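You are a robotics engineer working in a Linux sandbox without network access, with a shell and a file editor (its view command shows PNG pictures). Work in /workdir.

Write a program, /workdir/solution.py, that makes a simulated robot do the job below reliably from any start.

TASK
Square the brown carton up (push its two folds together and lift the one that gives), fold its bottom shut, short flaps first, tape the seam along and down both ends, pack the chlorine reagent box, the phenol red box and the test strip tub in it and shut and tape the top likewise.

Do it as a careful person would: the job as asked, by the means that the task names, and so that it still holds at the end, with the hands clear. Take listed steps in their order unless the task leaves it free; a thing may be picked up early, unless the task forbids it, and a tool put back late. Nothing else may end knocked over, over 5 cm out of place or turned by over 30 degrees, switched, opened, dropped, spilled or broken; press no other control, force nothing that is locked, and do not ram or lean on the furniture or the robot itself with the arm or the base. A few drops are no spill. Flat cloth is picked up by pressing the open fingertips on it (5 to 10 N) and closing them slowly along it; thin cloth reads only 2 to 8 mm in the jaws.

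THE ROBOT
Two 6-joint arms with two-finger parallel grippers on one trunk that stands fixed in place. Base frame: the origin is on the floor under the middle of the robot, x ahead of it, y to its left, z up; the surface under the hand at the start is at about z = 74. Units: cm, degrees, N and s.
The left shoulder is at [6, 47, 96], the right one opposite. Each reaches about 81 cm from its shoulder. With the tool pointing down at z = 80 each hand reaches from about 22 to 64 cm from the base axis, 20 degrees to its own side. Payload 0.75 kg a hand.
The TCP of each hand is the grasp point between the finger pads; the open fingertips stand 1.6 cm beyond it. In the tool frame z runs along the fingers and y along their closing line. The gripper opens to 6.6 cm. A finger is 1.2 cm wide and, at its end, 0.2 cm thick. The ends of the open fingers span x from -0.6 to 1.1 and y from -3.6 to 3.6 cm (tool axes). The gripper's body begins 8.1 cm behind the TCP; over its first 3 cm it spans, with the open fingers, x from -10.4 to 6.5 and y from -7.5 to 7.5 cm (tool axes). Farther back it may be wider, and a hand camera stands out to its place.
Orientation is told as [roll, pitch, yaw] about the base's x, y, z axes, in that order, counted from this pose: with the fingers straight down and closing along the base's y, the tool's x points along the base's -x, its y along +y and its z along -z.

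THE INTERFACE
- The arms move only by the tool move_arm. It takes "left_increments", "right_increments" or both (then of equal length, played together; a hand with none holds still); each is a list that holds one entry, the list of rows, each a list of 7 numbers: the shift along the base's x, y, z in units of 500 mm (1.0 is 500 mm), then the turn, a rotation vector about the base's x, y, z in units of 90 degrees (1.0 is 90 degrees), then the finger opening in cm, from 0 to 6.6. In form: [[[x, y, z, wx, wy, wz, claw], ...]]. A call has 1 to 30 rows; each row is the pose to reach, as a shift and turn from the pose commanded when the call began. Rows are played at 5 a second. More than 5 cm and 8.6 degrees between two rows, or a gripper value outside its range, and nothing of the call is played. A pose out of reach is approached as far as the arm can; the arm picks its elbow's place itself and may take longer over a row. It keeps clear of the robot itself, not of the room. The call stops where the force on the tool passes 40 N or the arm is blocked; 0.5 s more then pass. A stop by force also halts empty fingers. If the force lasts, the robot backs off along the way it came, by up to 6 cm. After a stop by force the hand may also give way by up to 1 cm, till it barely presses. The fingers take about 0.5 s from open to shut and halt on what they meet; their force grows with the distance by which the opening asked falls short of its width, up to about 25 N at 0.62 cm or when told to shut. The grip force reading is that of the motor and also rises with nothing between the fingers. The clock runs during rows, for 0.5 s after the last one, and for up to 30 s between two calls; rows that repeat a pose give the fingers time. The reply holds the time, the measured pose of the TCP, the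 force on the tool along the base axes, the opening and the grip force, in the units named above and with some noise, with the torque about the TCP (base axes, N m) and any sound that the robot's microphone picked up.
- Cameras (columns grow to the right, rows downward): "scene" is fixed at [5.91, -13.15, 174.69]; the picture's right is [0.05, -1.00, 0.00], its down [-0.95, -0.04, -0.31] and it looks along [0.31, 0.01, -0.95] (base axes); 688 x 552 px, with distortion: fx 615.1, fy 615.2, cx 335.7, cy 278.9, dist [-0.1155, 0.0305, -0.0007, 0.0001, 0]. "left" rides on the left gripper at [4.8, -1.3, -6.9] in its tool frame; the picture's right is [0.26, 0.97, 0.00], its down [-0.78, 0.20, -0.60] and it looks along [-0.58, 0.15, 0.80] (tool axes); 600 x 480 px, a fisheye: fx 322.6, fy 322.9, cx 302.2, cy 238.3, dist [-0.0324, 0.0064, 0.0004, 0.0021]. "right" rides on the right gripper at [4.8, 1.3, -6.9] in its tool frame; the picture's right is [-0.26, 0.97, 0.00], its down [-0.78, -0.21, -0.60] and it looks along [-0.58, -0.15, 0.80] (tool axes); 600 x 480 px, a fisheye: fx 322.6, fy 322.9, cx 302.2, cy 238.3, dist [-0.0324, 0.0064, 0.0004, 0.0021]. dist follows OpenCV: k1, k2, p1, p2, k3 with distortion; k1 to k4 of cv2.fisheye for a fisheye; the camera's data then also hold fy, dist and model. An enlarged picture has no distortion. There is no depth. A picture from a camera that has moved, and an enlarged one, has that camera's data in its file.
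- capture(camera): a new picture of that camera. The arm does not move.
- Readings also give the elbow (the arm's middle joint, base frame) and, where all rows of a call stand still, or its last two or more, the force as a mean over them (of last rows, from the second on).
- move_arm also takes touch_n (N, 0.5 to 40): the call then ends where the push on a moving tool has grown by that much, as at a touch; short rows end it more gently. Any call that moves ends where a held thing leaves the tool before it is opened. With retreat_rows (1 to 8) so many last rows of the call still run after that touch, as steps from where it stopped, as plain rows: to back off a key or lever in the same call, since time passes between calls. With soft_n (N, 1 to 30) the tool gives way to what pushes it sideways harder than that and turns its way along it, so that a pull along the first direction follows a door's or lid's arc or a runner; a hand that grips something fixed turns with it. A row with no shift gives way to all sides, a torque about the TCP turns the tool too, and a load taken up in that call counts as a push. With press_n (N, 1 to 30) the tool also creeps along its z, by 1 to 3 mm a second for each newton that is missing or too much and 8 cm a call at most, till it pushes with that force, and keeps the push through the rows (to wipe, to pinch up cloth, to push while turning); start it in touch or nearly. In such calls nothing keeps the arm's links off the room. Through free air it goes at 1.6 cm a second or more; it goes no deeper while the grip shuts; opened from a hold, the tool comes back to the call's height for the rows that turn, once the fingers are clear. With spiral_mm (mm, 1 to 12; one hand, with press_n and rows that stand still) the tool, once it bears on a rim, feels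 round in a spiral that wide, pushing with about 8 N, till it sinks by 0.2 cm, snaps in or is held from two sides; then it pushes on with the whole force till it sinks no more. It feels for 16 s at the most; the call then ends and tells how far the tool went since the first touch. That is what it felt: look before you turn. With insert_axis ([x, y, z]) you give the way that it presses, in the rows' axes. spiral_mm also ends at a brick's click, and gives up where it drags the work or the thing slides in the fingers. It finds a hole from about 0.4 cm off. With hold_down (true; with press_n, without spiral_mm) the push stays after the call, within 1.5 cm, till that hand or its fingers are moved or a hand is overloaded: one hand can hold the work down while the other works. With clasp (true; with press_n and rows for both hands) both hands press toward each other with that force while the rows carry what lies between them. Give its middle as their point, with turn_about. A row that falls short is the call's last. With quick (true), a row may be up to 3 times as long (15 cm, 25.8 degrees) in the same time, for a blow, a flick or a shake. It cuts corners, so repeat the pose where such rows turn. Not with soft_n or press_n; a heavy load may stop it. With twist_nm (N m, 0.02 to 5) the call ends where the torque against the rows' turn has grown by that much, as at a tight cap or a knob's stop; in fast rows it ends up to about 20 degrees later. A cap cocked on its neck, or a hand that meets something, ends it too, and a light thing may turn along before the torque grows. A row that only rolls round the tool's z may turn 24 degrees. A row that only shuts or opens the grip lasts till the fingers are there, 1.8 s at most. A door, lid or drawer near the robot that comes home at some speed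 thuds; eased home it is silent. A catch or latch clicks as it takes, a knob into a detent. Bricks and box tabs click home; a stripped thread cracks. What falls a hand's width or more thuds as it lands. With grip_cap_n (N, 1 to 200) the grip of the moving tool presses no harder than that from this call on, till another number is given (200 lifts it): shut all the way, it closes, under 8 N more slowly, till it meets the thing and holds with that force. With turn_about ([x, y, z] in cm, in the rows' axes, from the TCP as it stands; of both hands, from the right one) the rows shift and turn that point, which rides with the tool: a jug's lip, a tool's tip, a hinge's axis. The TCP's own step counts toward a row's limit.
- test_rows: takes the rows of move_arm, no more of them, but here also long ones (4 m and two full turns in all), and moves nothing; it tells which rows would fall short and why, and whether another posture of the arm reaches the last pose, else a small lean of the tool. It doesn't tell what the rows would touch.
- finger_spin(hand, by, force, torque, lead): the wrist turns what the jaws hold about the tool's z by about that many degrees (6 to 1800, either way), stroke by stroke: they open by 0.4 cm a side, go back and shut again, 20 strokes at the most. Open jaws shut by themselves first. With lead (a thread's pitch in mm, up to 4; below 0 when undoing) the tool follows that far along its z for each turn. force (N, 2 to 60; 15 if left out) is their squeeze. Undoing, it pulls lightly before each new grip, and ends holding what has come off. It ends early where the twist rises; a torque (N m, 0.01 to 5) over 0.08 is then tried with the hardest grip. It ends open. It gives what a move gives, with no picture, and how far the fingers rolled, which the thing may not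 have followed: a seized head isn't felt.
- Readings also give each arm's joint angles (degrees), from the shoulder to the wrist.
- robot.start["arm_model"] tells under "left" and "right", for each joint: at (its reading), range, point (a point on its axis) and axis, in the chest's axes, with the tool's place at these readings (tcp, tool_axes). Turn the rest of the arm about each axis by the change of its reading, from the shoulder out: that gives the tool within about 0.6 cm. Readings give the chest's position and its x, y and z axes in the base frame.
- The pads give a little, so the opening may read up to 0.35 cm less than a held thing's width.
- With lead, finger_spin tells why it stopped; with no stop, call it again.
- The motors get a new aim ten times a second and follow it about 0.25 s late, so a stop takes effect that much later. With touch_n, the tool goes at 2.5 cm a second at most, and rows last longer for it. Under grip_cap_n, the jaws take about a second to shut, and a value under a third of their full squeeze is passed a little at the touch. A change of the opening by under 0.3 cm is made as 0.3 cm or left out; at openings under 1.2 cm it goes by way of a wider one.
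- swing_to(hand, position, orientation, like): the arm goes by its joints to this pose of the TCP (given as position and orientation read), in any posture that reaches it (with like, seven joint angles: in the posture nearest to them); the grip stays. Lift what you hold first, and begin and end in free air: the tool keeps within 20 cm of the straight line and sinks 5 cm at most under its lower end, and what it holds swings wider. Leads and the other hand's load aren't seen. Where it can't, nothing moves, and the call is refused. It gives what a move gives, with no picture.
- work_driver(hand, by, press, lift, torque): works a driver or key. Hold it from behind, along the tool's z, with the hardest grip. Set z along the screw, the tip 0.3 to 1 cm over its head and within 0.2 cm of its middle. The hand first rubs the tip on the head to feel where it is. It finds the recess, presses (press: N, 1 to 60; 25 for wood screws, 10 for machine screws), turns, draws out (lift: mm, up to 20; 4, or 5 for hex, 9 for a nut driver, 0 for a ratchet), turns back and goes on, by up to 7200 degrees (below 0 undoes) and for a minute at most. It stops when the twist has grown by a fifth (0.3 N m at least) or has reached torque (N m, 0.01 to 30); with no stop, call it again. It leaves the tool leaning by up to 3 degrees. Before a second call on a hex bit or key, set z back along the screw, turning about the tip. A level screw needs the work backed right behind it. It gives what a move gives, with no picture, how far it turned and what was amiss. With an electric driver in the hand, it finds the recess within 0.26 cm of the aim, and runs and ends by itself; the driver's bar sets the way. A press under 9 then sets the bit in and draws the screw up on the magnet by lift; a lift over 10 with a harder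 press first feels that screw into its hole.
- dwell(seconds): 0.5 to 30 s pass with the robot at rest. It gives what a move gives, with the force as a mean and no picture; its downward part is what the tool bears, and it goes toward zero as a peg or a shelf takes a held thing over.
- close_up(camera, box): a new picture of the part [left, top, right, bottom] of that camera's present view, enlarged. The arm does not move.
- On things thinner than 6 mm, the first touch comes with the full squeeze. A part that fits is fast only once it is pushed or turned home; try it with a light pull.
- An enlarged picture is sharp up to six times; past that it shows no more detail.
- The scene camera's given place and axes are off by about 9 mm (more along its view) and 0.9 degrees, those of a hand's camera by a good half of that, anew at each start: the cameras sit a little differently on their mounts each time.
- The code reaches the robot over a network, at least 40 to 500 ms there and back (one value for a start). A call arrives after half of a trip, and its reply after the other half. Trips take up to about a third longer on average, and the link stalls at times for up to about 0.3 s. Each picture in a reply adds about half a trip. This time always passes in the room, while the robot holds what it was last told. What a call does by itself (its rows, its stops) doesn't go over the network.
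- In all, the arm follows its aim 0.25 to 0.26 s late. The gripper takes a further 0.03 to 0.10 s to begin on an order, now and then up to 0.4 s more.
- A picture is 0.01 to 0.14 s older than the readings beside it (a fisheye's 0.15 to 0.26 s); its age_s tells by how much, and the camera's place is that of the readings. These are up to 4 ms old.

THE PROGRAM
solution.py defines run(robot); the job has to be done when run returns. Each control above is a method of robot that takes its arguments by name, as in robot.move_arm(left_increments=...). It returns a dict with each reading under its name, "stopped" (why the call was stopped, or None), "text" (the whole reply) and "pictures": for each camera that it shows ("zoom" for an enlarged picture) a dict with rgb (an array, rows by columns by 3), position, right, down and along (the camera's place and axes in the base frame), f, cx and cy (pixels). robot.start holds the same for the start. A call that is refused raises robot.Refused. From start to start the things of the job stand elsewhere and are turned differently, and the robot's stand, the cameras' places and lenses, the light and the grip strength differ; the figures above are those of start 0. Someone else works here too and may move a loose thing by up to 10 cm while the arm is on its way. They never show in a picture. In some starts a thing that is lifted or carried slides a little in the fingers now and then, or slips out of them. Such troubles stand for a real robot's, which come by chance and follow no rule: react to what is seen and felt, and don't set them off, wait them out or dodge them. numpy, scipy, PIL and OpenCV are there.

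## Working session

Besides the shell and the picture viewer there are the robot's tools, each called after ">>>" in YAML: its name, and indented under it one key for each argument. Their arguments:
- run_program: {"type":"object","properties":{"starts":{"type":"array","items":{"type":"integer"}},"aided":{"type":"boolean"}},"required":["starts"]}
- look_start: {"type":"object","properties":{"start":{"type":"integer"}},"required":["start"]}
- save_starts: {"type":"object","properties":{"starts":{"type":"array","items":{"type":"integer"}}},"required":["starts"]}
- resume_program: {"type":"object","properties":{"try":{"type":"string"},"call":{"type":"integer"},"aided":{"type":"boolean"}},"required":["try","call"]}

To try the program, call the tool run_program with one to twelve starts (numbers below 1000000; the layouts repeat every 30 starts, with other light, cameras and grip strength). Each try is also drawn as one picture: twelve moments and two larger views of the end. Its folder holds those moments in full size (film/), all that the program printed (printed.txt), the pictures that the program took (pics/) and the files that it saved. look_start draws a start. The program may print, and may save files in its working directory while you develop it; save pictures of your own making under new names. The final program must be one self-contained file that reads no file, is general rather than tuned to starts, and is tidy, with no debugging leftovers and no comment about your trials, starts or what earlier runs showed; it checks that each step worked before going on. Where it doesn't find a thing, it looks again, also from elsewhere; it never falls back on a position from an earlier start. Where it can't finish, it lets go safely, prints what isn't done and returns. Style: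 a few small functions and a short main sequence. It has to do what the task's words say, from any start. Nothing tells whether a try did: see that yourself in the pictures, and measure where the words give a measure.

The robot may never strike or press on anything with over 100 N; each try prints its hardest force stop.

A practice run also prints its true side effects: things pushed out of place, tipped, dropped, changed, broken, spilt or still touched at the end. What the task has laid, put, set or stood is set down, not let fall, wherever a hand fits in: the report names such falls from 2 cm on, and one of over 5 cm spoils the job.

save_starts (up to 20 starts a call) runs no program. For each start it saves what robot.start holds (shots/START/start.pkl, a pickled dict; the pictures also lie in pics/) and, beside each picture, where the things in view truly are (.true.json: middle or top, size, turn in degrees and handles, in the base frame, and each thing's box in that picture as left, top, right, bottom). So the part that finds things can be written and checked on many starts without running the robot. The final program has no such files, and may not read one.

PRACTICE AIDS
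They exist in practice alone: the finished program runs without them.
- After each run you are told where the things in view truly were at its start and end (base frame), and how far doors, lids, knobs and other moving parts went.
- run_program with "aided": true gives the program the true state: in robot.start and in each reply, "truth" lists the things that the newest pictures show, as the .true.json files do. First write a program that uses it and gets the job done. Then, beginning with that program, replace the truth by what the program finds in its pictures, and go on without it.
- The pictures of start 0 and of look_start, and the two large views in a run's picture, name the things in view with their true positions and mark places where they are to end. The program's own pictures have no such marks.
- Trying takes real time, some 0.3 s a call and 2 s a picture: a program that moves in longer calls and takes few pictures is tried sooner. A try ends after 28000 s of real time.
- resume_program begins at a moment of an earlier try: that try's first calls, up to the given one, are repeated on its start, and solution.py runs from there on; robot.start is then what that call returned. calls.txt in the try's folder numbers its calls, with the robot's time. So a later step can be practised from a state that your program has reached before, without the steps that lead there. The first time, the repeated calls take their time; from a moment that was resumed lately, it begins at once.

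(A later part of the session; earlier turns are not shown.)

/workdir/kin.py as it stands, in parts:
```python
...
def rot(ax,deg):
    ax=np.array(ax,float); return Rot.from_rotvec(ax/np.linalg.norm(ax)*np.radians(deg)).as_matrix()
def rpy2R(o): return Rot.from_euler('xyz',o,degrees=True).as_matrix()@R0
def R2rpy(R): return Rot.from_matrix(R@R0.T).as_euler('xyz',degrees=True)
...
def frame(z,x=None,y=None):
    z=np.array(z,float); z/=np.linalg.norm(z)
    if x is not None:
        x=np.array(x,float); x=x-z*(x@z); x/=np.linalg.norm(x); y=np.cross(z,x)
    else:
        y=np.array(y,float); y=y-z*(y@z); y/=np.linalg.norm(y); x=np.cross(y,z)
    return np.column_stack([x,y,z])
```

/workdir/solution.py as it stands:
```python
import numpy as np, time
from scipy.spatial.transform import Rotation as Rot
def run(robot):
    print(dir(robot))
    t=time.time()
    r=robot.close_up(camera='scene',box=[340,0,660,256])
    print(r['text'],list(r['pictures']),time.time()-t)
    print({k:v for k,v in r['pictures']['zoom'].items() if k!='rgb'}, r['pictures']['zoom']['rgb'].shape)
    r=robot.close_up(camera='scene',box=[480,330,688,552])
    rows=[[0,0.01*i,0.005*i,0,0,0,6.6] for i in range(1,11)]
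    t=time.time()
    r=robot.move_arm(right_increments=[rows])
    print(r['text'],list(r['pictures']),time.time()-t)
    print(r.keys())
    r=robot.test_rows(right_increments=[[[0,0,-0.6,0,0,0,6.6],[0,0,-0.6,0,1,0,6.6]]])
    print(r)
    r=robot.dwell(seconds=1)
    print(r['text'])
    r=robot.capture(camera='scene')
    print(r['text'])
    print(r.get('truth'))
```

```bash
cd /workdir; cat > lib.py <<'E'
import cv2, time, pickle, json
from PIL import Image
np.set_printoptions(precision=2,suppress=True,linewidth=150)
HANDS=('left','right')
def rv(R): return Rot.from_matrix(R).as_rotvec()
class Bot:
    def __init__(s,robot):
        s.r=robot; s.last=robot.start; s.cmd={}; s.grip={}; s.n=0
        if 'left_position' not in s.last: s.last=robot.dwell(seconds=0.5)
        s.truth=s.last.get('truth')
        for h in HANDS:
            s.sync(h); w=s.last[h+'_grip_width']
            s.grip[h]=6.6 if w>6.4 else (0 if s.last[h+'_grip_force']>3 or w<0.15 else w)
    def pos(s,h): return np.array(s.last[h+'_position'])
    def ori(s,h): return rpy2R(s.last[h+'_orientation'])
    def force(s,h): return np.array(s.last.get(h+'_mean force',s.last[h+'_force']))
    def q(s,h): return np.delete(s.last[h+'_joint angles'],2)
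    def sync(s,h): s.cmd[h]=(s.pos(h),s.ori(h))
    def took(s,r):
        if 'left_position' in r: s.last=r
        if 'truth' in r: s.truth=r['truth']
        return r
    def play(s,tracks,**kw):
        """tracks: hand -> list of (p,R,grip), one a row"""
        n=max(len(t) for t in tracks.values())
        for i in range(0,n,30):
            a={}
            for h,t in tracks.items():
                t=(t+[t[-1]]*n)[i:min(i+30,n)]; p0,R_=s.cmd[h]
                a[h+'_increments']=[[[*map(float,(p-p0)/50),*map(float,rv(R@R_.T)/(np.pi/2)),float(g)] for p,R,g in t]]
                s.cmd[h]=t[-1][:2]; s.grip[h]=t[-1][2]
            r=s.took(s.r.move_arm(**a,**kw))
            if r['stopped']:
                print('  STOP:',r['stopped'])
                for h in tracks: s.sync(h)
                return r
        return r
    def way(s,h,pts,v=3.,w=7.,n=None):
        p0,R_=s.cmd[h]; g0=s.grip[h]; out=[]
        for pt in pts:
            pt=tuple(pt)+(None,)*3
            p=p0 if pt[0] is None else np.array(pt[0],float); R=R_ if pt[1] is None else pt[1]; g=g0 if pt[2] is None else pt[2]
            d=rv(R@R_.T); k=n or int(max(1,np.ceil(np.linalg.norm(p-p0)/v),np.ceil(np.degrees(np.linalg.norm(d))/w)))
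            for i in range(1,k+1):
                out.append((p0+(p-p0)*i/k,Rot.from_rotvec(d*i/k).as_matrix()@R_,g))
            p0,R_,g0=p,R,g
        return out
    def go(s,h,p=None,R=None,g=None,v=3.,w=7.,hold=0,**kw):
        t=s.way(h,[(p,R,g)],v,w); return s.play({h:t+[t[-1]]*hold},**kw)
    def by(s,h,d,**kw): return s.go(h,s.cmd[h][0]+np.array(d),**kw)
    def both(s,L,R,v=3.,w=7.,hold=0,**kw):
        n=max(len(s.way('left',[L],v,w)),len(s.way('right',[R],v,w)))
        a,b=s.way('left',[L],n=n),s.way('right',[R],n=n)
        return s.play({'left':a+[a[-1]]*hold,'right':b+[b[-1]]*hold},**kw)
    def swing(s,h,p,R,like=None):
        kw={} if like is None else dict(like=[float(x) for x in np.insert(like,2,0)])
        r=s.took(s.r.swing_to(hand=h,position=[float(x) for x in p],orientation=[float(x) for x in R2rpy(R)],**kw))
        if r['stopped']: print('  STOP:',r['stopped']); s.sync(h)
        else: s.cmd[h]=(np.array(p,float),R)
    def dwell(s,t=0.5): return s.took(s.r.dwell(seconds=t))
    def cap(s,c,name=None):
        p=s.took(s.r.capture(camera=c))['pictures'][c]
        if name: s.save(p,name)
        return p
    def zoom(s,c,box,name=None):
        p=s.took(s.r.close_up(camera=c,box=[int(b) for b in box]))['pictures']['zoom']
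        if name: s.save(p,name)
        return p
    def save(s,p,name):
        Image.fromarray(p['rgb']).save(name+'.png')
        pickle.dump(dict(pic=p,last={k:v for k,v in s.last.items() if k!='pictures'},truth=s.truth),open(name+'.pkl','wb'))
    def thing(s,n):
        for t in s.truth or []:
            if t['name']==n: return t
    def show(s,tag='',hands=HANDS):
        for h in hands:
            print(f"[{s.r._n} {s.last['clock']}] {tag} {h[0].upper()} p{s.pos(h)} e{s.pos(h)-s.cmd[h][0]} er{np.degrees(rv(s.ori(h)@s.cmd[h][1].T)).round(1)} F{s.force(h).round(1)} w{s.last[h+'_grip_width']} g{s.last[h+'_grip_force']} q{s.q(h).round(0)}")
    def carton(s,tag=''):
        o=[]
        for t in s.truth or []:
            n=t['name']
            if n=='brown carton': o.insert(0,f"C{t['centre']} yaw{t['yaw']} tilt{t['tilt']}")
            elif n=='brown carton inside': o.append(f"in{t.get('top')}")
            elif n.startswith('brown carton'): o.append(''.join(w[0] for w in n.split()[2:])+f"={t['now']:.0f}")
        print('   ',tag,' '.join(o[:1]+sorted(o[1:])))
def project(c,P):
    P=np.atleast_2d(np.array(P,float))-c['position']
    x,y,z=P@c['right'],P@c['down'],P@c['along']
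    fy=c.get('fy',c['f']); m=c.get('model')
    if m=='fisheye':
        r=np.hypot(x,y)+1e-9; t=np.arctan2(r,z); k=c['dist']
        td=t*(1+k[0]*t**2+k[1]*t**4+k[2]*t**6+k[3]*t**8); u,v=x/r*td,y/r*td
    else:
        u,v=x/z,y/z
        if m:
            k1,k2,p1,p2,k3=c['dist']; r2=u*u+v*v; g=1+k1*r2+k2*r2**2+k3*r2**3
            u,v=u*g+2*p1*u*v+p2*(r2+2*u*u),v*g+p1*(r2+2*v*v)+2*p2*u*v
    return np.column_stack([c['f']*u+c['cx'],fy*v+c['cy']])
def rays(c,uv):
    uv=np.atleast_2d(np.array(uv,float)); fy=c.get('fy',c['f']); m=c.get('model')
    u,v=(uv[:,0]-c['cx'])/c['f'],(uv[:,1]-c['cy'])/fy
    if m=='fisheye':
        td=np.hypot(u,v)+1e-9; t=td.copy(); k=c['dist']
        for _ in range(10): t=td/(1+k[0]*t**2+k[1]*t**4+k[2]*t**6+k[3]*t**8)
        d=np.column_stack([u/td*np.sin(t),v/td*np.sin(t),np.cos(t)])
    else:
        if m:
            a=cv2.undistortPoints(np.column_stack([u,v]).reshape(-1,1,2),np.eye(3),np.array(c['dist'],float)).reshape(-1,2); u,v=a.T
        d=np.column_stack([u,v,np.ones(len(u))]); d/=np.linalg.norm(d,axis=1)[:,None]
    return d@np.array([c['right'],c['down'],c['along']])
def onplane(c,uv,z):
    d=rays(c,uv); return c['position']+d*((z-c['position'][2])/d[:,2])[:,None]
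def zoomat(b,cam,c,P,half,name=None):
    u,v=project(c,P)[0]; H,W=c['rgb'].shape[:2]; hv=half*H/W
    u=np.clip(u,half,W-half); v=np.clip(v,hv,H-hv)
    return b.zoom(cam,[u-half,v-hv,u+half,v+hv],name)
E
cat > mk.sh <<'E'
#!/bin/bash
cd /workdir; cat kin.py lib.py "$@" > solution.py
E
chmod +x mk.sh
cat > mont.py <<'E'
import sys
from PIL import Image,ImageDraw
def mont(files,out,cols=2,w=688):
    ims=[Image.open(f).convert('RGB') for f in files]
    h=int(w*0.8)
    W=Image.new('RGB',(cols*w,((len(ims)+cols-1)//cols)*h))
    for i,im in enumerate(ims):
        im=im.resize((w,int(im.height*w/im.width)),Image.LANCZOS); ImageDraw.Draw(im).text((4,2),files[i].split('/')[-1][:-4],fill=(255,0,0),font_size=16)
        W.paste(im,((i%cols)*w,(i//cols)*h))
    W.save(out,quality=90)
if __name__=='__main__':
    mont(sys.argv[3:],'/workdir/v/m.jpg',int(sys.argv[1]),int(sys.argv[2]))
E
cat > e1.py <<'E'
def run(robot):
    b=Bot(robot)
    b.show()
    D=frame(-Z,x=-X)
    # look at gun
    Rr=frame([-0.2,-0.1,-1],x=-X)
    b.both(([35,10,100],D),([45,-58,100],D)); b.show()
    c=b.cap('scene','s0')
    zoomat(b,'scene',c,[48,-58,77],70,'z0')
    for i,(p,R) in enumerate([([52,-57,88],rot(Y,25)@D),([50,-48,82],rot(Z,-90)@D),([48,-66,83],rot(Z,80)@D),([40,-60,84],D)]):
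        b.by('right',[0,0,95-b.cmd['right'][0][2]])
        b.go('right',[p[0],p[1],95],R); b.go('right',p,hold=2); b.show(hands=['right'])
        c=b.cap('right',f'g{i}')
        zoomat(b,'right',c,[50,-59,77],110,f'gz{i}')
    b.go('right',[40,-45,100],D)
    b.go('right',[35,-15,95],D)
    b.go('left',[40,15,95],frame([0,-1,-0.8],x=[0,-1,1]),hold=2); b.show()
    b.cap('left','l0')
    b.go('right',R=rot(Z,90)@D,g=0,hold=3)
    b.cap('left','l1'); b.cap('right','r1')
E
./mk.sh e1.py
```

```text
(no output)
```

>>> run_program:
  starts: [1]

```text
start 1: the program ran to its end; ended at 49 s after 30 calls; force stops 0; side effects: none; picture: runs/005_start1/film.png
truly, at the start (base frame, cm): brown carton middle [39.1, -16.7, 74.2], turned -90.0 degrees; chlorine reagent box middle [30.0, 9.6, 75.7], turned 127.0 degrees; brown carton inside top [34.6, -16.7, 81.8], turned -90.0 degrees; phenol red box middle [43.3, 10.4, 75.5], turned -88.0 degrees; test strip tub middle [54.2, -1.8, 76.2], turned 62.0 degrees; brown carton back wall middle [39.1, -31.7, 75.1], turned to 178.0 degrees (shut 90.0, open 0.0); brown carton back top flap middle [48.0, -31.7, 75.1], turned to 0.0 degrees (shut 90.0, open 0.0); brown carton back bottom flap middle [30.2, -31.7, 75.1], turned to 0.0 degrees (shut 90.0, open 0.0); brown carton left bottom flap middle [30.6, -13.2, 74.8], turned to 0.0 degrees (shut 90.0, open 0.0); brown carton front top flap middle [48.0, -16.7, 74.2], turned to 0.0 degrees (shut 90.0, open 0.0); brown carton left wall middle [39.1, -13.2, 74.8], turned to 2.0 degrees (shut 90.0, open 0.0); brown carton left top flap middle [47.6, -13.2, 74.8], turned to 0.0 degrees (shut 90.0, open 0.0); brown carton front bottom flap middle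 [30.2, -16.7, 74.2], turned to 0.0 degrees (shut 90.0, open 0.0); blue tape gun middle [40.5, -58.8, 76.9], turned 10.0 degrees; leaflet middle [76.0, -24.2, 87.3], turned -90.0 degrees
truly, at the end (base frame, cm): brown carton middle [39.1, -16.7, 74.2], turned -90.0 degrees; chlorine reagent box middle [30.0, 9.6, 75.7], turned 127.0 degrees; brown carton inside top [34.6, -16.7, 81.8], turned -90.0 degrees; phenol red box middle [43.3, 10.4, 75.5], turned -88.0 degrees; test strip tub middle [54.2, -1.8, 76.2], turned 62.0 degrees; brown carton left wall middle [39.1, -13.2, 74.8], turned to 2.0 degrees (shut 90.0, open 0.0); brown carton left bottom flap middle [30.6, -13.2, 74.8], turned to 0.0 degrees (shut 90.0, open 0.0); brown carton front bottom flap middle [30.2, -16.7, 74.2], turned to 0.0 degrees (shut 90.0, open 0.0); brown carton left top flap middle [47.6, -13.2, 74.8], turned to 0.0 degrees (shut 90.0, open 0.0); brown carton front top flap middle [48.0, -16.7, 74.2], turned to 0.0 degrees (shut 90.0, open 0.0); brown carton back wall middle [39.1, -31.7, 75.1], turned to 178.0 degrees (shut 90.0, open 0.0); brown carton back bottom flap middle [30.2, -31.7, 75.1], turned to 0.0 degrees (shut 90.0, open 0.0); brown carton back top flap middle [48.0, -31.7, 75.1], turned to 0.0 degrees (shut 90.0, open 0.0); leaflet middle [76.0, -24.2, 87.3], turned -90.0 degrees
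truly, parts that move: brown carton back wall turns from 90 (shut) to 0 (open) degrees: 178 at the start, 178 to 178 on the way, 178 at the end; brown carton back top flap turns from 90 (shut) to 0 (open) degrees: 0 at the start, 0 to 0 on the way, 0 at the end; brown carton back bottom flap turns from 90 (shut) to 0 (open) degrees: 0 at the start, 0 to 0 on the way, 0 at the end; brown carton left bottom flap turns from 90 (shut) to 0 (open) degrees: 0 at the start, 0 to 0 on the way, 0 at the end; brown carton front top flap turns from 90 (shut) to 0 (open) degrees: 0 at the start, 0 to 0 on the way, 0 at the end; brown carton left wall turns from 90 (shut) to 0 (open) degrees: 2 at the start, 2 to 2 on the way, 2 at the end; brown carton left top flap turns from 90 (shut) to 0 (open) degrees: 0 at the start, 0 to 0 on the way, 0 at the end; brown carton front bottom flap turns from 90 (shut) to 0 (open) degrees: 0 at the start, 0 to 0 on the way, 0 at the end
[1 0.0]  L p[ 28.38   4.97 104.45] e[0. 0. 0.] er[0. 0. 0.] F[-0.7  0.2  0.8] w6.59 g0.1 q[62. 25. 57.  0. 98. 62.]
[1 0.0]  R p[ 42.42 -32.1  105.43] e[0. 0. 0.] er[0. 0. 0.] F[-0.7 -0.3  0.7] w6.59 g0.0 q[22.  7. 82.  0. 92. 22.]
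[2 2.5]  L p[34.98  9.95 99.47] e[-0.02 -0.05 -0.53] er[0.6 0.7 0.1] F[ 7.8 -9.7  1.6] w6.59 g0.1 q[52. 23. 70.  0. 88. 52.]
[2 2.5]  R p[ 44.65 -57.9   99.72] e[-0.35  0.1  -0.28] er[ 0.6  0.2 -0. ] F[-7.7  1.7 -2. ] w6.59 g0.0 q[-16.   9.  90.   0.  81. -16.]
[7 7.8]  R p[ 52.22 -57.33  88.09] e[ 0.22 -0.33  0.09] er[ 0.3 -0.5 -0.1] F[ 1.  -0.2  2.8] w6.59 g0.1 q[-11.  47.  54.  -4. 103. -11.]
[12 15.7]  R p[ 49.92 -47.88  82.55] e[-0.08  0.12  0.55] er[-0.8  0.1  0.2] F[1.3 0.5 2.7] w6.59 g0.1 q[-1. 28. 97. -1. 55. 90.]
[17 26.0]  R p[ 47.87 -66.01  83.76] e[-0.13 -0.01  0.76] er[ 1.1  0.6 -0.1] F[ 0.8 -0.3  3. ] w6.59 g0.1 q[ -25.   31.   90.    1.   61. -105.]
[22 33.5]  R p[ 39.76 -60.09  84.57] e[-0.24 -0.09  0.57] er[ 0.6 -0.7  0.1] F[ 0.9 -0.1  2.8] w6.59 g0.2 q[-22.  14. 116.   1.  50. -22.]
[27 43.8]  L p[39.79 14.97 94.56] e[-0.21 -0.03 -0.44] er[1.6 0.8 0.3] F[ 8.5 -3.7 -2. ] w6.59 g0.1 q[ 26.  13. 110.  62.  51.  78.]
[27 43.8]  R p[ 35.03 -15.27  94.86] e[ 0.03 -0.27 -0.14] er[ 0.  -0.4  0.1] F[-4.6 -5.3 -0.9] w6.59 g0.0 q[48. 16. 90. -0. 74. 48.]
```

```bash
cd /workdir; ls runs/005_start1; cd runs/005_start1; python3 ../../mont.py 3 600 z0.png g0.png gz0.png g1.png gz1.png g2.png gz2.png g3.png gz3.png
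```

```text
calls.txt
film
film.png
g0.pkl
g0.png
g1.pkl
g1.png
g2.pkl
g2.png
g3.pkl
g3.png
gz0.pkl
gz0.png
gz1.pkl
gz1.png
gz2.pkl
gz2.png
gz3.pkl
gz3.png
l0.pkl
l0.png
l1.pkl
l1.png
pics
printed.txt
r1.pkl
r1.png
s0.pkl
s0.png
solution.py
z0.pkl
z0.png
```

View /workdir/v/m.jpg

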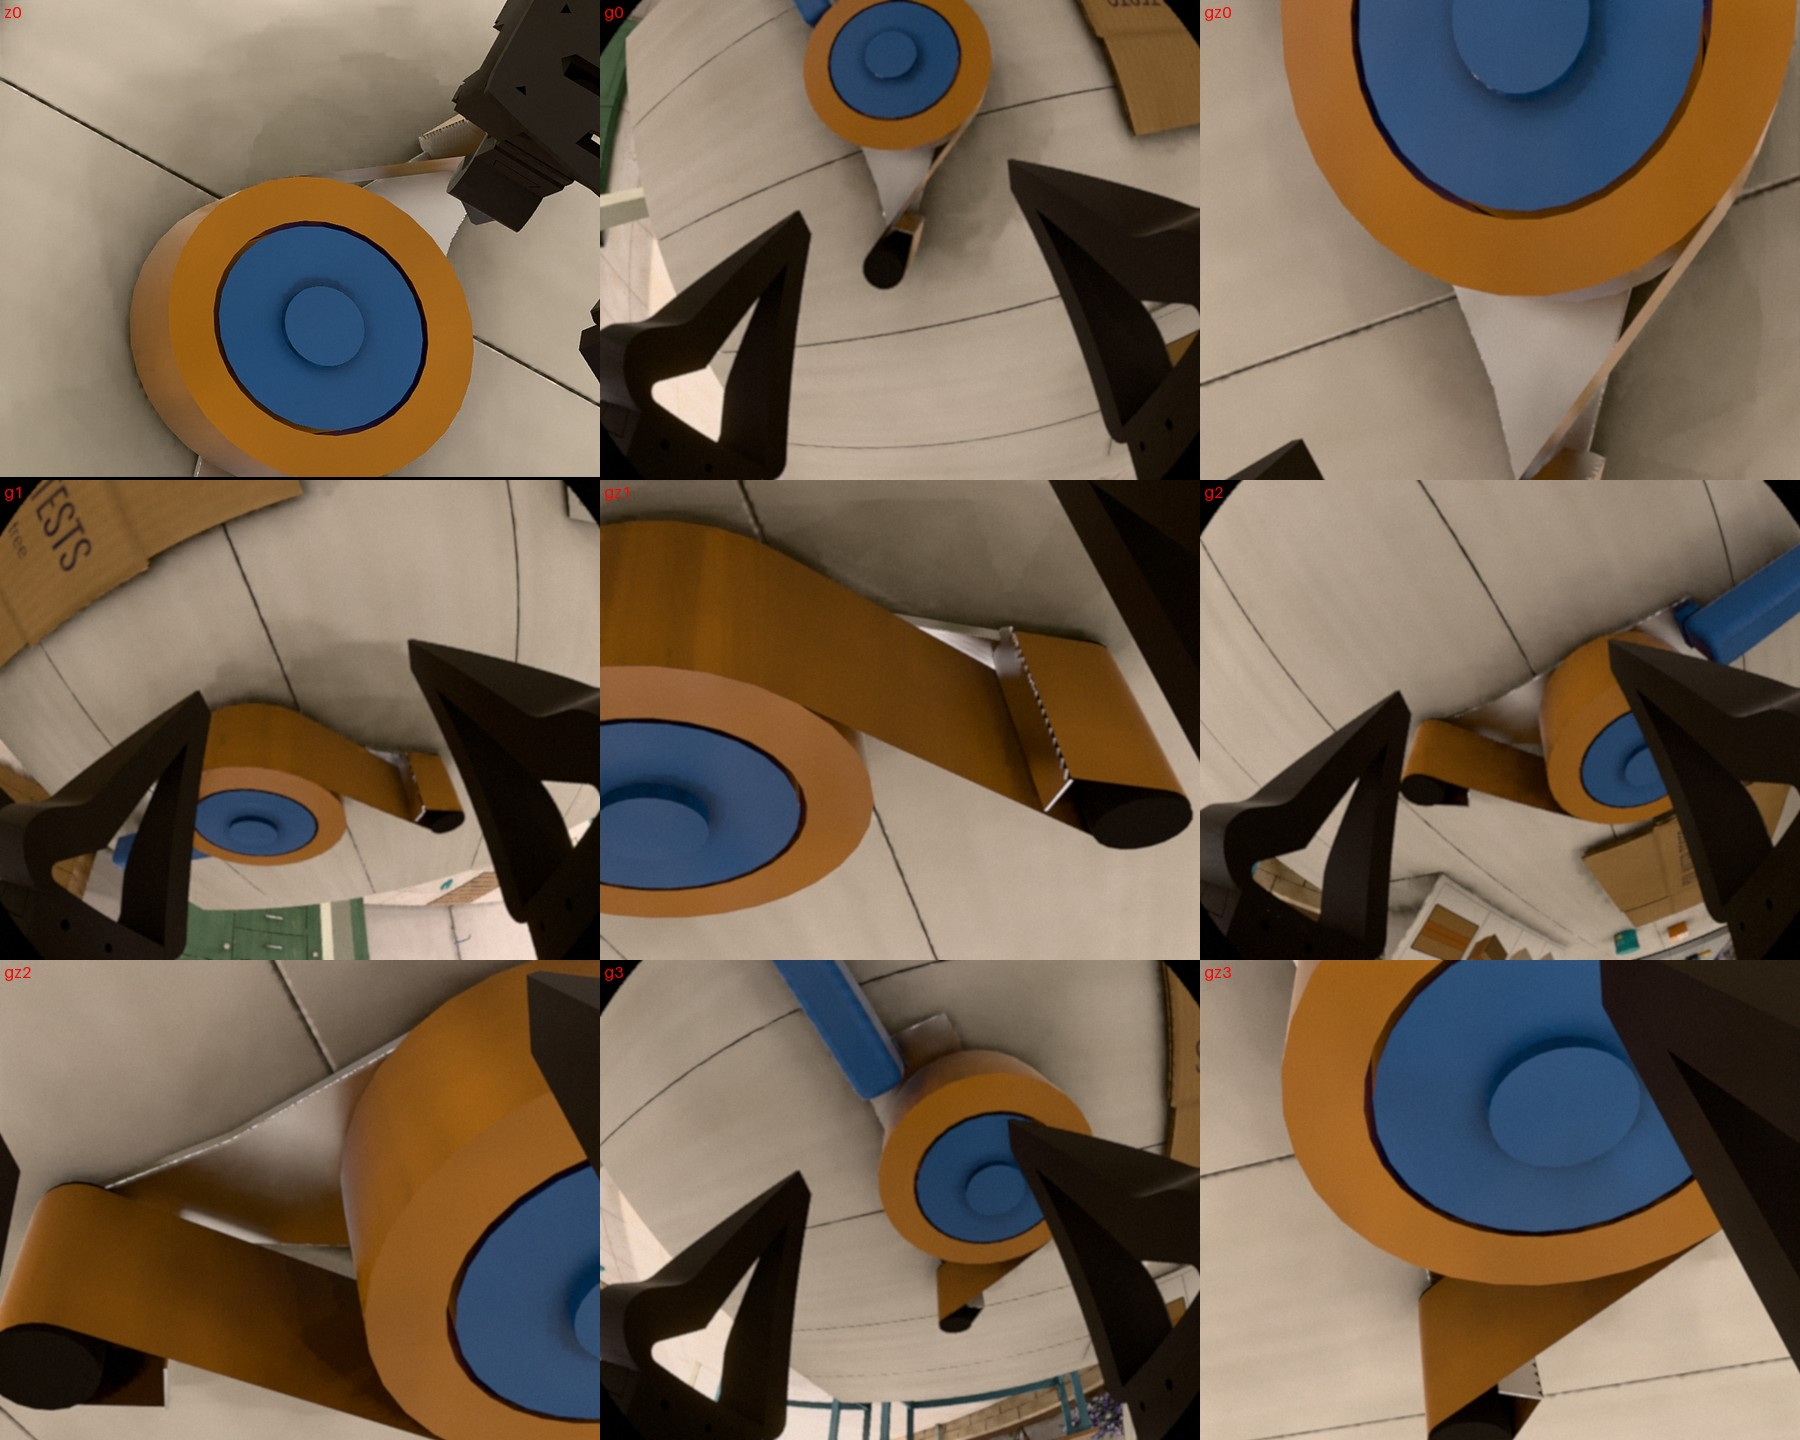

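```bash
cd /workdir/runs/005_start1; python3 ../../mont.py 2 688 s0.png l0.png l1.png r1.png
```

```text
(no output)
```

View /workdir/v/m.jpg

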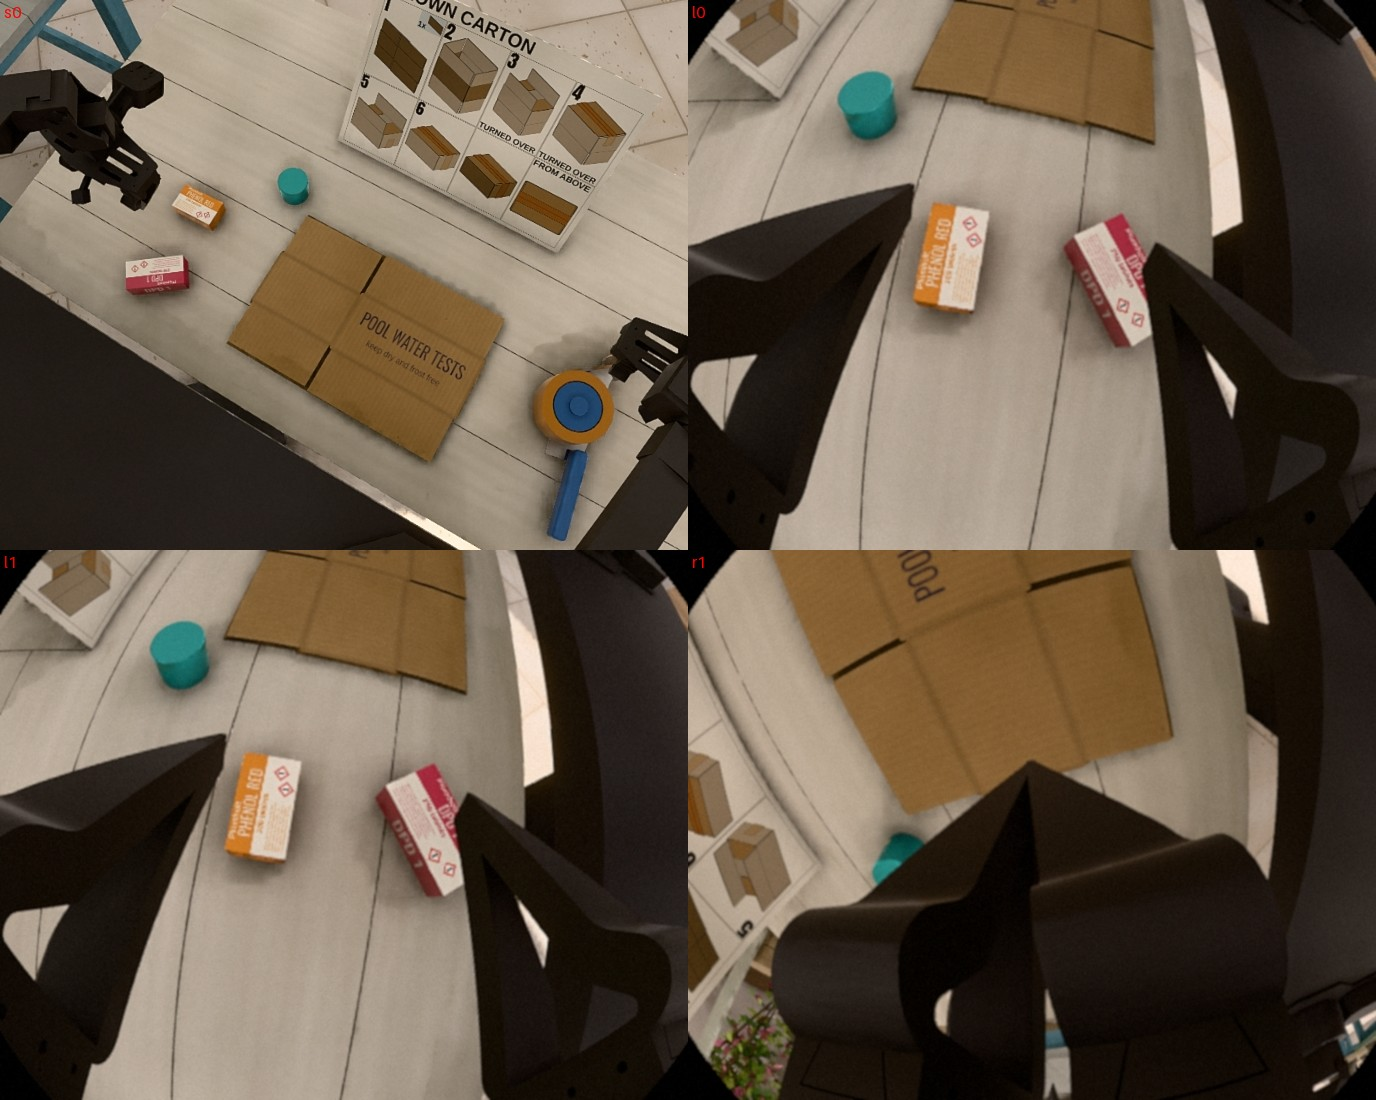

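```bash
cd /workdir; cat > e2.py <<'E'
def run(robot):
    b=Bot(robot)
    s,c=np.sin(np.radians(40)),np.cos(np.radians(40))
    RL=frame([0,-s,-c],x=[0,1,0])
    s,c=np.sin(np.radians(45)),np.cos(np.radians(45))
    RR=frame([0,s,-c],x=-X)
    print(ik('right',[39,-42,78],RR))
    tipL=RL@[1.1,0,1.6]; tipR=RR@[0.2,-3.4,1.6]
    print(tipL,tipR)
    b.both((np.array([39.1,-3,80])-tipL,RL),(np.array([39.1,-45,80])-tipR,RR),hold=2); b.show()
    b.cap('scene','a0'); b.cap('left','a1'); b.cap('right','a2')
    for h in HANDS:
        for k in range(8):
            b.by(h,[0,0,-3.5 if k==0 else -0.5],hold=2); b.show('down',[h])
    b.cap('left','a3'); b.cap('right','a4')
    b.carton()
E
./mk.sh e2.py
```

```text
(no output)
```

>>> run_program:
  starts: [1]
  aided: true

```text
start 1: the program ran to its end; ended at 27 s after 22 calls; force stops 0; side effects: test gun is still touched; picture: runs/006_start1/film.png
truly, at the start (base frame, cm): brown carton middle [39.1, -16.7, 74.2], turned -90.0 degrees; chlorine reagent box middle [30.0, 9.6, 75.7], turned 127.0 degrees; brown carton inside top [34.6, -16.7, 81.8], turned -90.0 degrees; phenol red box middle [43.3, 10.4, 75.5], turned -88.0 degrees; test strip tub middle [54.2, -1.8, 76.2], turned 62.0 degrees; brown carton back wall middle [39.1, -31.7, 75.1], turned to 178.0 degrees (shut 90.0, open 0.0); brown carton back top flap middle [48.0, -31.7, 75.1], turned to 0.0 degrees (shut 90.0, open 0.0); brown carton back bottom flap middle [30.2, -31.7, 75.1], turned to 0.0 degrees (shut 90.0, open 0.0); brown carton left bottom flap middle [30.6, -13.2, 74.8], turned to 0.0 degrees (shut 90.0, open 0.0); brown carton front top flap middle [48.0, -16.7, 74.2], turned to 0.0 degrees (shut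 90.0, open 0.0); brown carton left wall middle [39.1, -13.2, 74.8], turned to 2.0 degrees (shut 90.0, open 0.0); brown carton left top flap middle [47.6, -13.2, 74.8], turned to 0.0 degrees (shut 90.0, open 0.0); brown carton front bottom flap middle [30.2, -16.7, 74.2], turned to 0.0 degrees (shut 90.0, open 0.0); blue tape gun middle [40.5, -58.8, 76.9], turned 10.0 degrees; leaflet middle [76.0, -24.2, 87.3], turned -90.0 degrees
truly, at the end (base frame, cm): brown carton middle [39.1, -16.7, 74.2], turned -90.0 degrees; chlorine reagent box middle [30.0, 9.6, 75.7], turned 127.0 degrees; brown carton inside top [34.6, -16.7, 81.8], turned -90.0 degrees; phenol red box middle [43.3, 10.4, 75.5], turned -88.0 degrees; test strip tub middle [54.2, -1.8, 76.2], turned 62.0 degrees; brown carton right wall middle [39.1, -35.2, 74.4], turned to 2.0 degrees (shut 90.0, open 0.0); brown carton left wall middle [39.1, -13.2, 74.8], turned to 2.0 degrees (shut 90.0, open 0.0); brown carton back wall middle [39.1, -31.7, 75.1], turned to 178.0 degrees (shut 90.0, open 0.0); brown carton right bottom flap middle [30.6, -35.2, 74.4], turned to -0.0 degrees (shut 90.0, open 0.0); brown carton right top flap middle [47.6, -35.2, 74.4], turned to -0.0 degrees (shut 90.0, open 0.0); brown carton left top flap middle [47.6, -13.2, 74.8], turned to 0.0 degrees (shut 90.0, open 0.0); brown carton left bottom flap middle [30.6, -13.2, 74.8], turned to 0.0 degrees (shut 90.0, open 0.0); brown carton back bottom flap middle [30.2, -31.7, 75.1], turned to 0.0 degrees (shut 90.0, open 0.0); brown carton back top flap middle [48.0, -31.7, 75.1], turned to 0.0 degrees (shut 90.0, open 0.0); blue tape gun middle [41.0, -59.2, 77.2], turned 6.0 degrees; brown carton front top flap middle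 [48.0, -16.7, 74.2], turned to 0.0 degrees (shut 90.0, open 0.0)
truly, parts that move: brown carton back wall turns from 90 (shut) to 0 (open) degrees: 178 at the start, 178 to 178 on the way, 178 at the end; brown carton back top flap turns from 90 (shut) to 0 (open) degrees: 0 at the start, 0 to 0 on the way, 0 at the end; brown carton back bottom flap turns from 90 (shut) to 0 (open) degrees: 0 at the start, 0 to 0 on the way, 0 at the end; brown carton left bottom flap turns from 90 (shut) to 0 (open) degrees: 0 at the start, 0 to 0 on the way, 0 at the end; brown carton front top flap turns from 90 (shut) to 0 (open) degrees: 0 at the start, 0 to 0 on the way, 0 at the end; brown carton left wall turns from 90 (shut) to 0 (open) degrees: 2 at the start, 2 to 2 on the way, 2 at the end; brown carton left top flap turns from 90 (shut) to 0 (open) degrees: 0 at the start, 0 to 0 on the way, 0 at the end; brown carton front bottom flap turns from 90 (shut) to 0 (open) degrees: 0 at the start, 0 to 0 on the way, 0 at the end
[ 39.17 -43.79  84.07] e[-0.13 -0.06  0.53] er[-0.  -0.6 -0.6] F[0.9 0.1 2.1] w6.59 g0.1 q[-18.  21. 121.  48.  64. -50.]
[6 6.9] down L p[38.59 -2.43 78.65] e[-0.51  0.38  0.22] er[ 0.2  1.5 -1.1] F[-2.8  3.3  3.2] w6.59 g0.0 q[ 48.  46.  82.  54.  34. -84.]
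[7 8.2] down L p[38.63 -2.36 78.02] e[-0.47  0.45  0.09] er[ 0.4  1.6 -1.1] F[-5.9  6.1  3.9] w6.59 g0.1 q[ 48.  47.  81.  54.  34. -85.]
[8 9.5] down L p[38.68 -2.38 77.43] e[-0.42  0.43 -0.  ] er[ 0.4  1.7 -1.1] F[-5.8  6.   3.7] w6.59 g0.1 q[ 48.  48.  81.  55.  34. -86.]
[9 10.8] down L p[38.67 -2.36 76.91] e[-0.43  0.45 -0.02] er[ 0.4  1.7 -1.1] F[-5.4  6.2  4. ] w6.59 g0.0 q[ 48.  49.  81.  56.  33. -86.]
[10 12.0] down L p[38.78 -2.45 76.65] e[-0.32  0.36  0.22] er[ 0.1  1.4 -0.9] F[-1.9  2.6  3.8] w6.59 g0.1 q[ 48.  49.  81.  57.  33. -87.]
[11 13.3] down L p[38.7  -2.37 76.  ] e[-0.4   0.44  0.07] er[ 0.3  1.5 -1. ] F[-3.9  4.4  4.1] w6.59 g0.0 q[ 48.  50.  81.  57.  32. -88.]
[12 14.6] down L p[38.77 -2.4  75.86] e[-0.33  0.41  0.43] er[-0.   1.4 -1. ] F[-4.   5.2  6.3] w6.57 g0.0 q[ 48.  50.  81.  58.  32. -89.]
[13 15.9] down L p[38.89 -2.46 75.85] e[-0.21  0.35  0.92] er[-0.3  1.3 -0.9] F[-9.8 12.9 14.6] w6.48 g0.2 q[ 48.  50.  81.  59.  32. -90.]
[14 17.4] down R p[ 39.05 -43.77  80.63] e[-0.25 -0.04  0.59] er[ 0.3 -0.3 -0.4] F[ 0.4 -0.5  3. ] w6.59 g0.0 q[-18.  27. 121.  50.  61. -55.]
[15 18.7] down R p[ 39.   -43.75  80.07] e[-0.3  -0.02  0.53] er[ 0.3 -0.2 -0.4] F[0.  0.4 3.6] w6.59 g0.1 q[-18.  28. 121.  51.  61. -56.]
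[16 20.0] down R p[ 38.99 -43.75  79.56] e[-0.31 -0.02  0.52] er[ 0.4 -0.1 -0.6] F[-2.2  0.5  3.5] w6.59 g0.0 q[-18.  28. 121.  51.  60. -57.]
[17 21.2] down R p[ 38.95 -43.66  79.07] e[-0.35  0.07  0.53] er[ 0.5  0.3 -0.9] F[-5.3  1.4  5.8] w6.59 g0.0 q[-18.  29. 121.  52.  60. -57.]
[18 22.5] down R p[ 38.92 -43.58  78.54] e[-0.38  0.15  0.5 ] er[ 0.5  0.4 -0.9] F[-6.4  1.3  7. ] w6.59 g0.1 q[-18.  30. 121.  52.  59. -58.]
[19 23.8] down R p[ 39.02 -43.35  78.24] e[-0.28  0.38  0.7 ] er[ 0.6 -0.4  0. ] F[-5.7  3.2 13.4] w6.59 g0.2 q[-18.  31. 121.  53.  59. -59.]
[20 25.1] down R p[ 39.21 -43.31  78.11] e[-0.09  0.42  1.07] er[ 0.5 -0.2 -0.6] F[-9.5  3.5 22.6] w6.59 g0.0 q[-18.  31. 121.  53.  59. -59.]
[21 26.4] down R p[ 39.46 -43.38  78.06] e[0.16 0.35 1.52] er[ 0.4 -0.4 -1.1] F[-12.2   4.6  30.5] w6.59 g0.0 q[-18.  31. 121.  54.  58. -58.]
     C[39.1, -16.7, 74.2] yaw-90.0 tilt0 bbf=0 btf=0 bw=178 ftf=0 in[34.6, -16.7, 81.8] lbf=0 ltf=0 lw=2 rbf=-0 rtf=-0 rw=2
```

```bash
cd /workdir/runs/006_start1; head -4 printed.txt; python3 ../../mont.py 3 600 a0.png a1.png a2.png film/11*.png a3.png a4.png
```

```text
[array([-15.45,  30.68, 121.92,  54.14,  57.24, -58.16]), array([ -15.45,   30.68,  121.92, -125.86,  -57.24,  121.84])]
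[ 0.   -0.19 -1.93] [-0.2  -1.27 -3.54]
[2 3.9]  L p[38.66 -2.45 81.99] e[-0.44  0.36  0.06] er[ 0.3  1.4 -0.9] F[-5.9  6.2  2.2] w6.59 g0.0 q[ 48.  42.  82.  49.  36. -78.]
[2 3.9]  R p[ 39.17 -43.79  84.07] e[-0.13 -0.06  0.53] er[-0.  -0.6 -0.6] F[0.9 0.1 2.1] w6.59 g0.1 q[-18.  21. 121.  48.  64. -50.]
```

View /workdir/v/m.jpg

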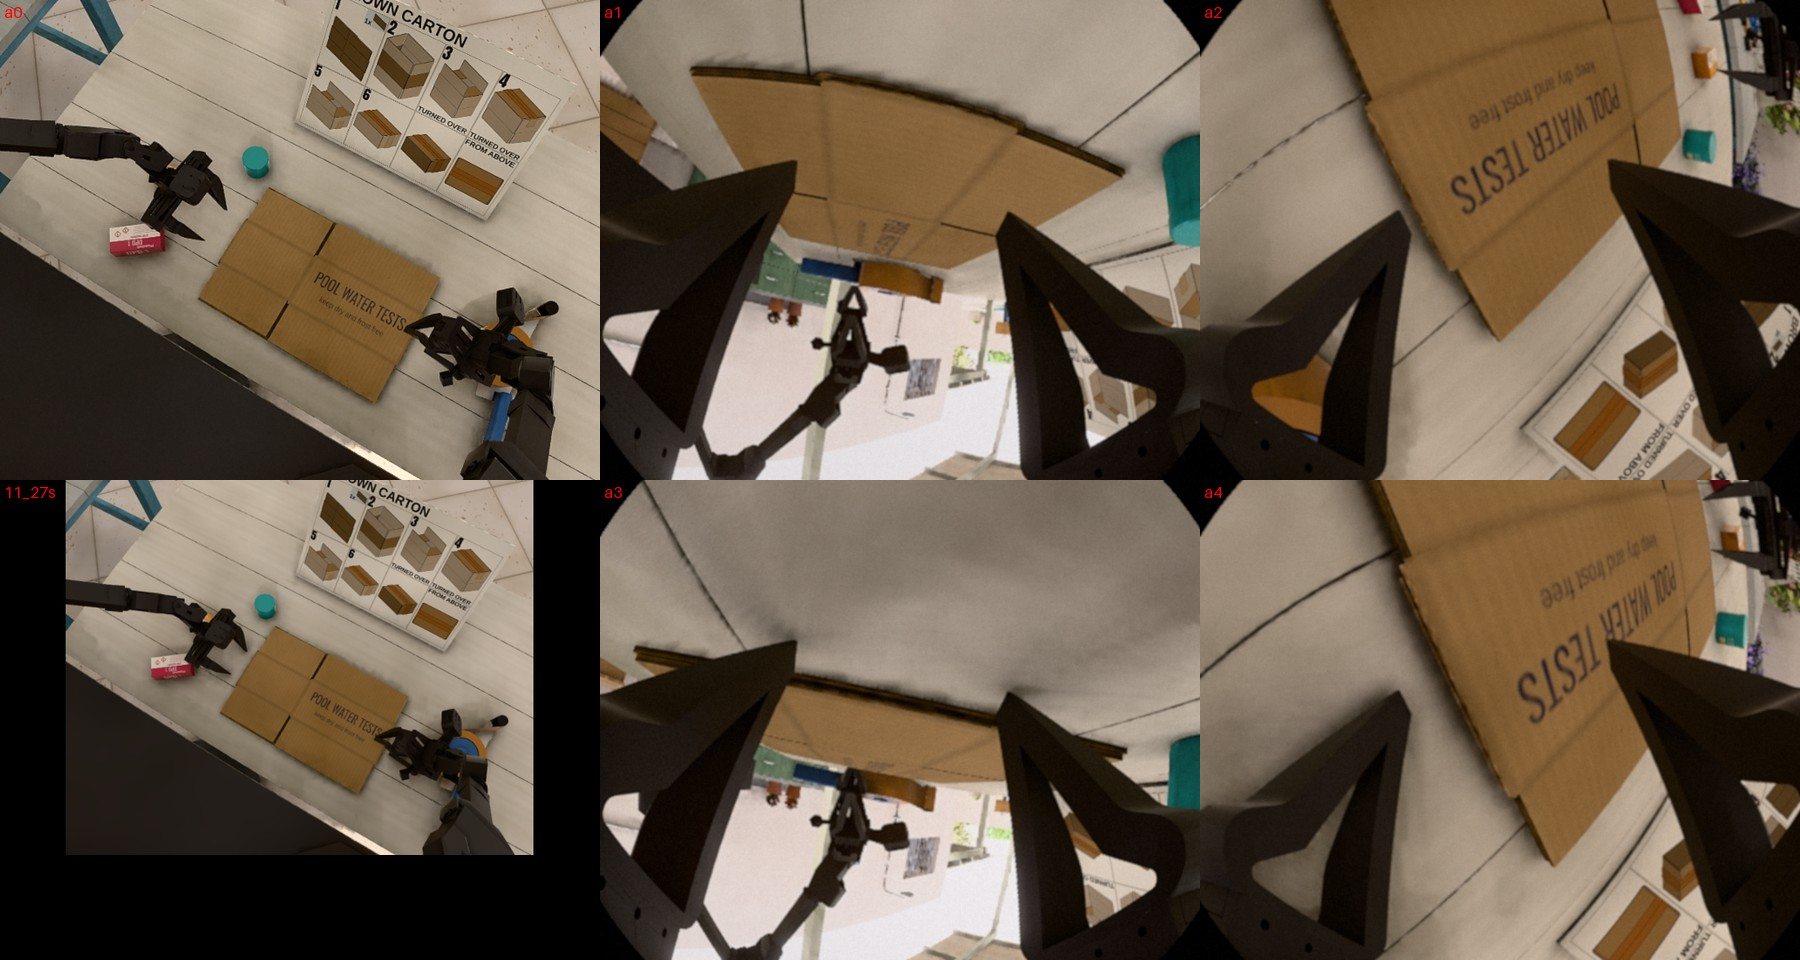

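```bash
cd /workdir; cat >> lib.py <<'E'
D=frame(-Z,x=-X)
def cs(d): return np.cos(np.radians(d)),np.sin(np.radians(d))
def feel(b,h,d,step=0.4,n=12,thr=5,verbose=False):
    d=np.array(d,float); f0=None
    for k in range(n):
        b.by(h,d*step,hold=2); f=-b.force(h)@d
        if verbose: b.show('feel',[h])
        if f0 is None: f0=f
        if f-f0>thr: return True
    return False
E
cat > e3.py <<'E'
def run(robot):
    b=Bot(robot)
    t=b.thing('brown carton'); C=np.array(t['centre']); yaw=t['yaw']
    Rz=rot(Z,yaw+90); P=C+Rz@[0,-7.5,0]
    b.go('right',[P[0],P[1],80],Rz@D)
    b.go('right',[P[0],P[1],77.3]); b.show()
    feel(b,'right',-Z,0.3,verbose=True,thr=4)
    z=b.cmd['right'][0][2]
    b.go('right',[39,-14,z],D,v=1,w=2,hold=2); b.show(); b.carton()
    b.by('right',[0,0,8])
    b.cap('scene','a0'); b.carton()
    t=b.thing('brown carton'); C=np.array(t['centre']); yaw=t['yaw']; Rz=rot(Z,yaw+90)
    c,s=cs(40); RL=Rz@frame([0,-s,-c],x=[0,1,0])
    c,s=cs(45); RR=Rz@frame([0,s,-c],x=-X)
    tipL=RL@[1.1,0,1.6]; tipR=RR@[0.2,-3.4,1.6]
    b.both((C+Rz@[0,13.5,8]-tipL,RL),(C+Rz@[0,-27.5,8]-tipR,RR))
    b.both((C+Rz@[0,13.5,0.8]-tipL,RL),(C+Rz@[0,-27.5,0.8]-tipR,RR),hold=2); b.show()
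    for h in HANDS: feel(b,h,-Z,0.3,verbose=True,thr=3)
    b.cap('left','a1'); b.cap('right','a2'); b.cap('scene','a3')
    b.carton()
E
./mk.sh e3.py
```

```text
(no output)
```

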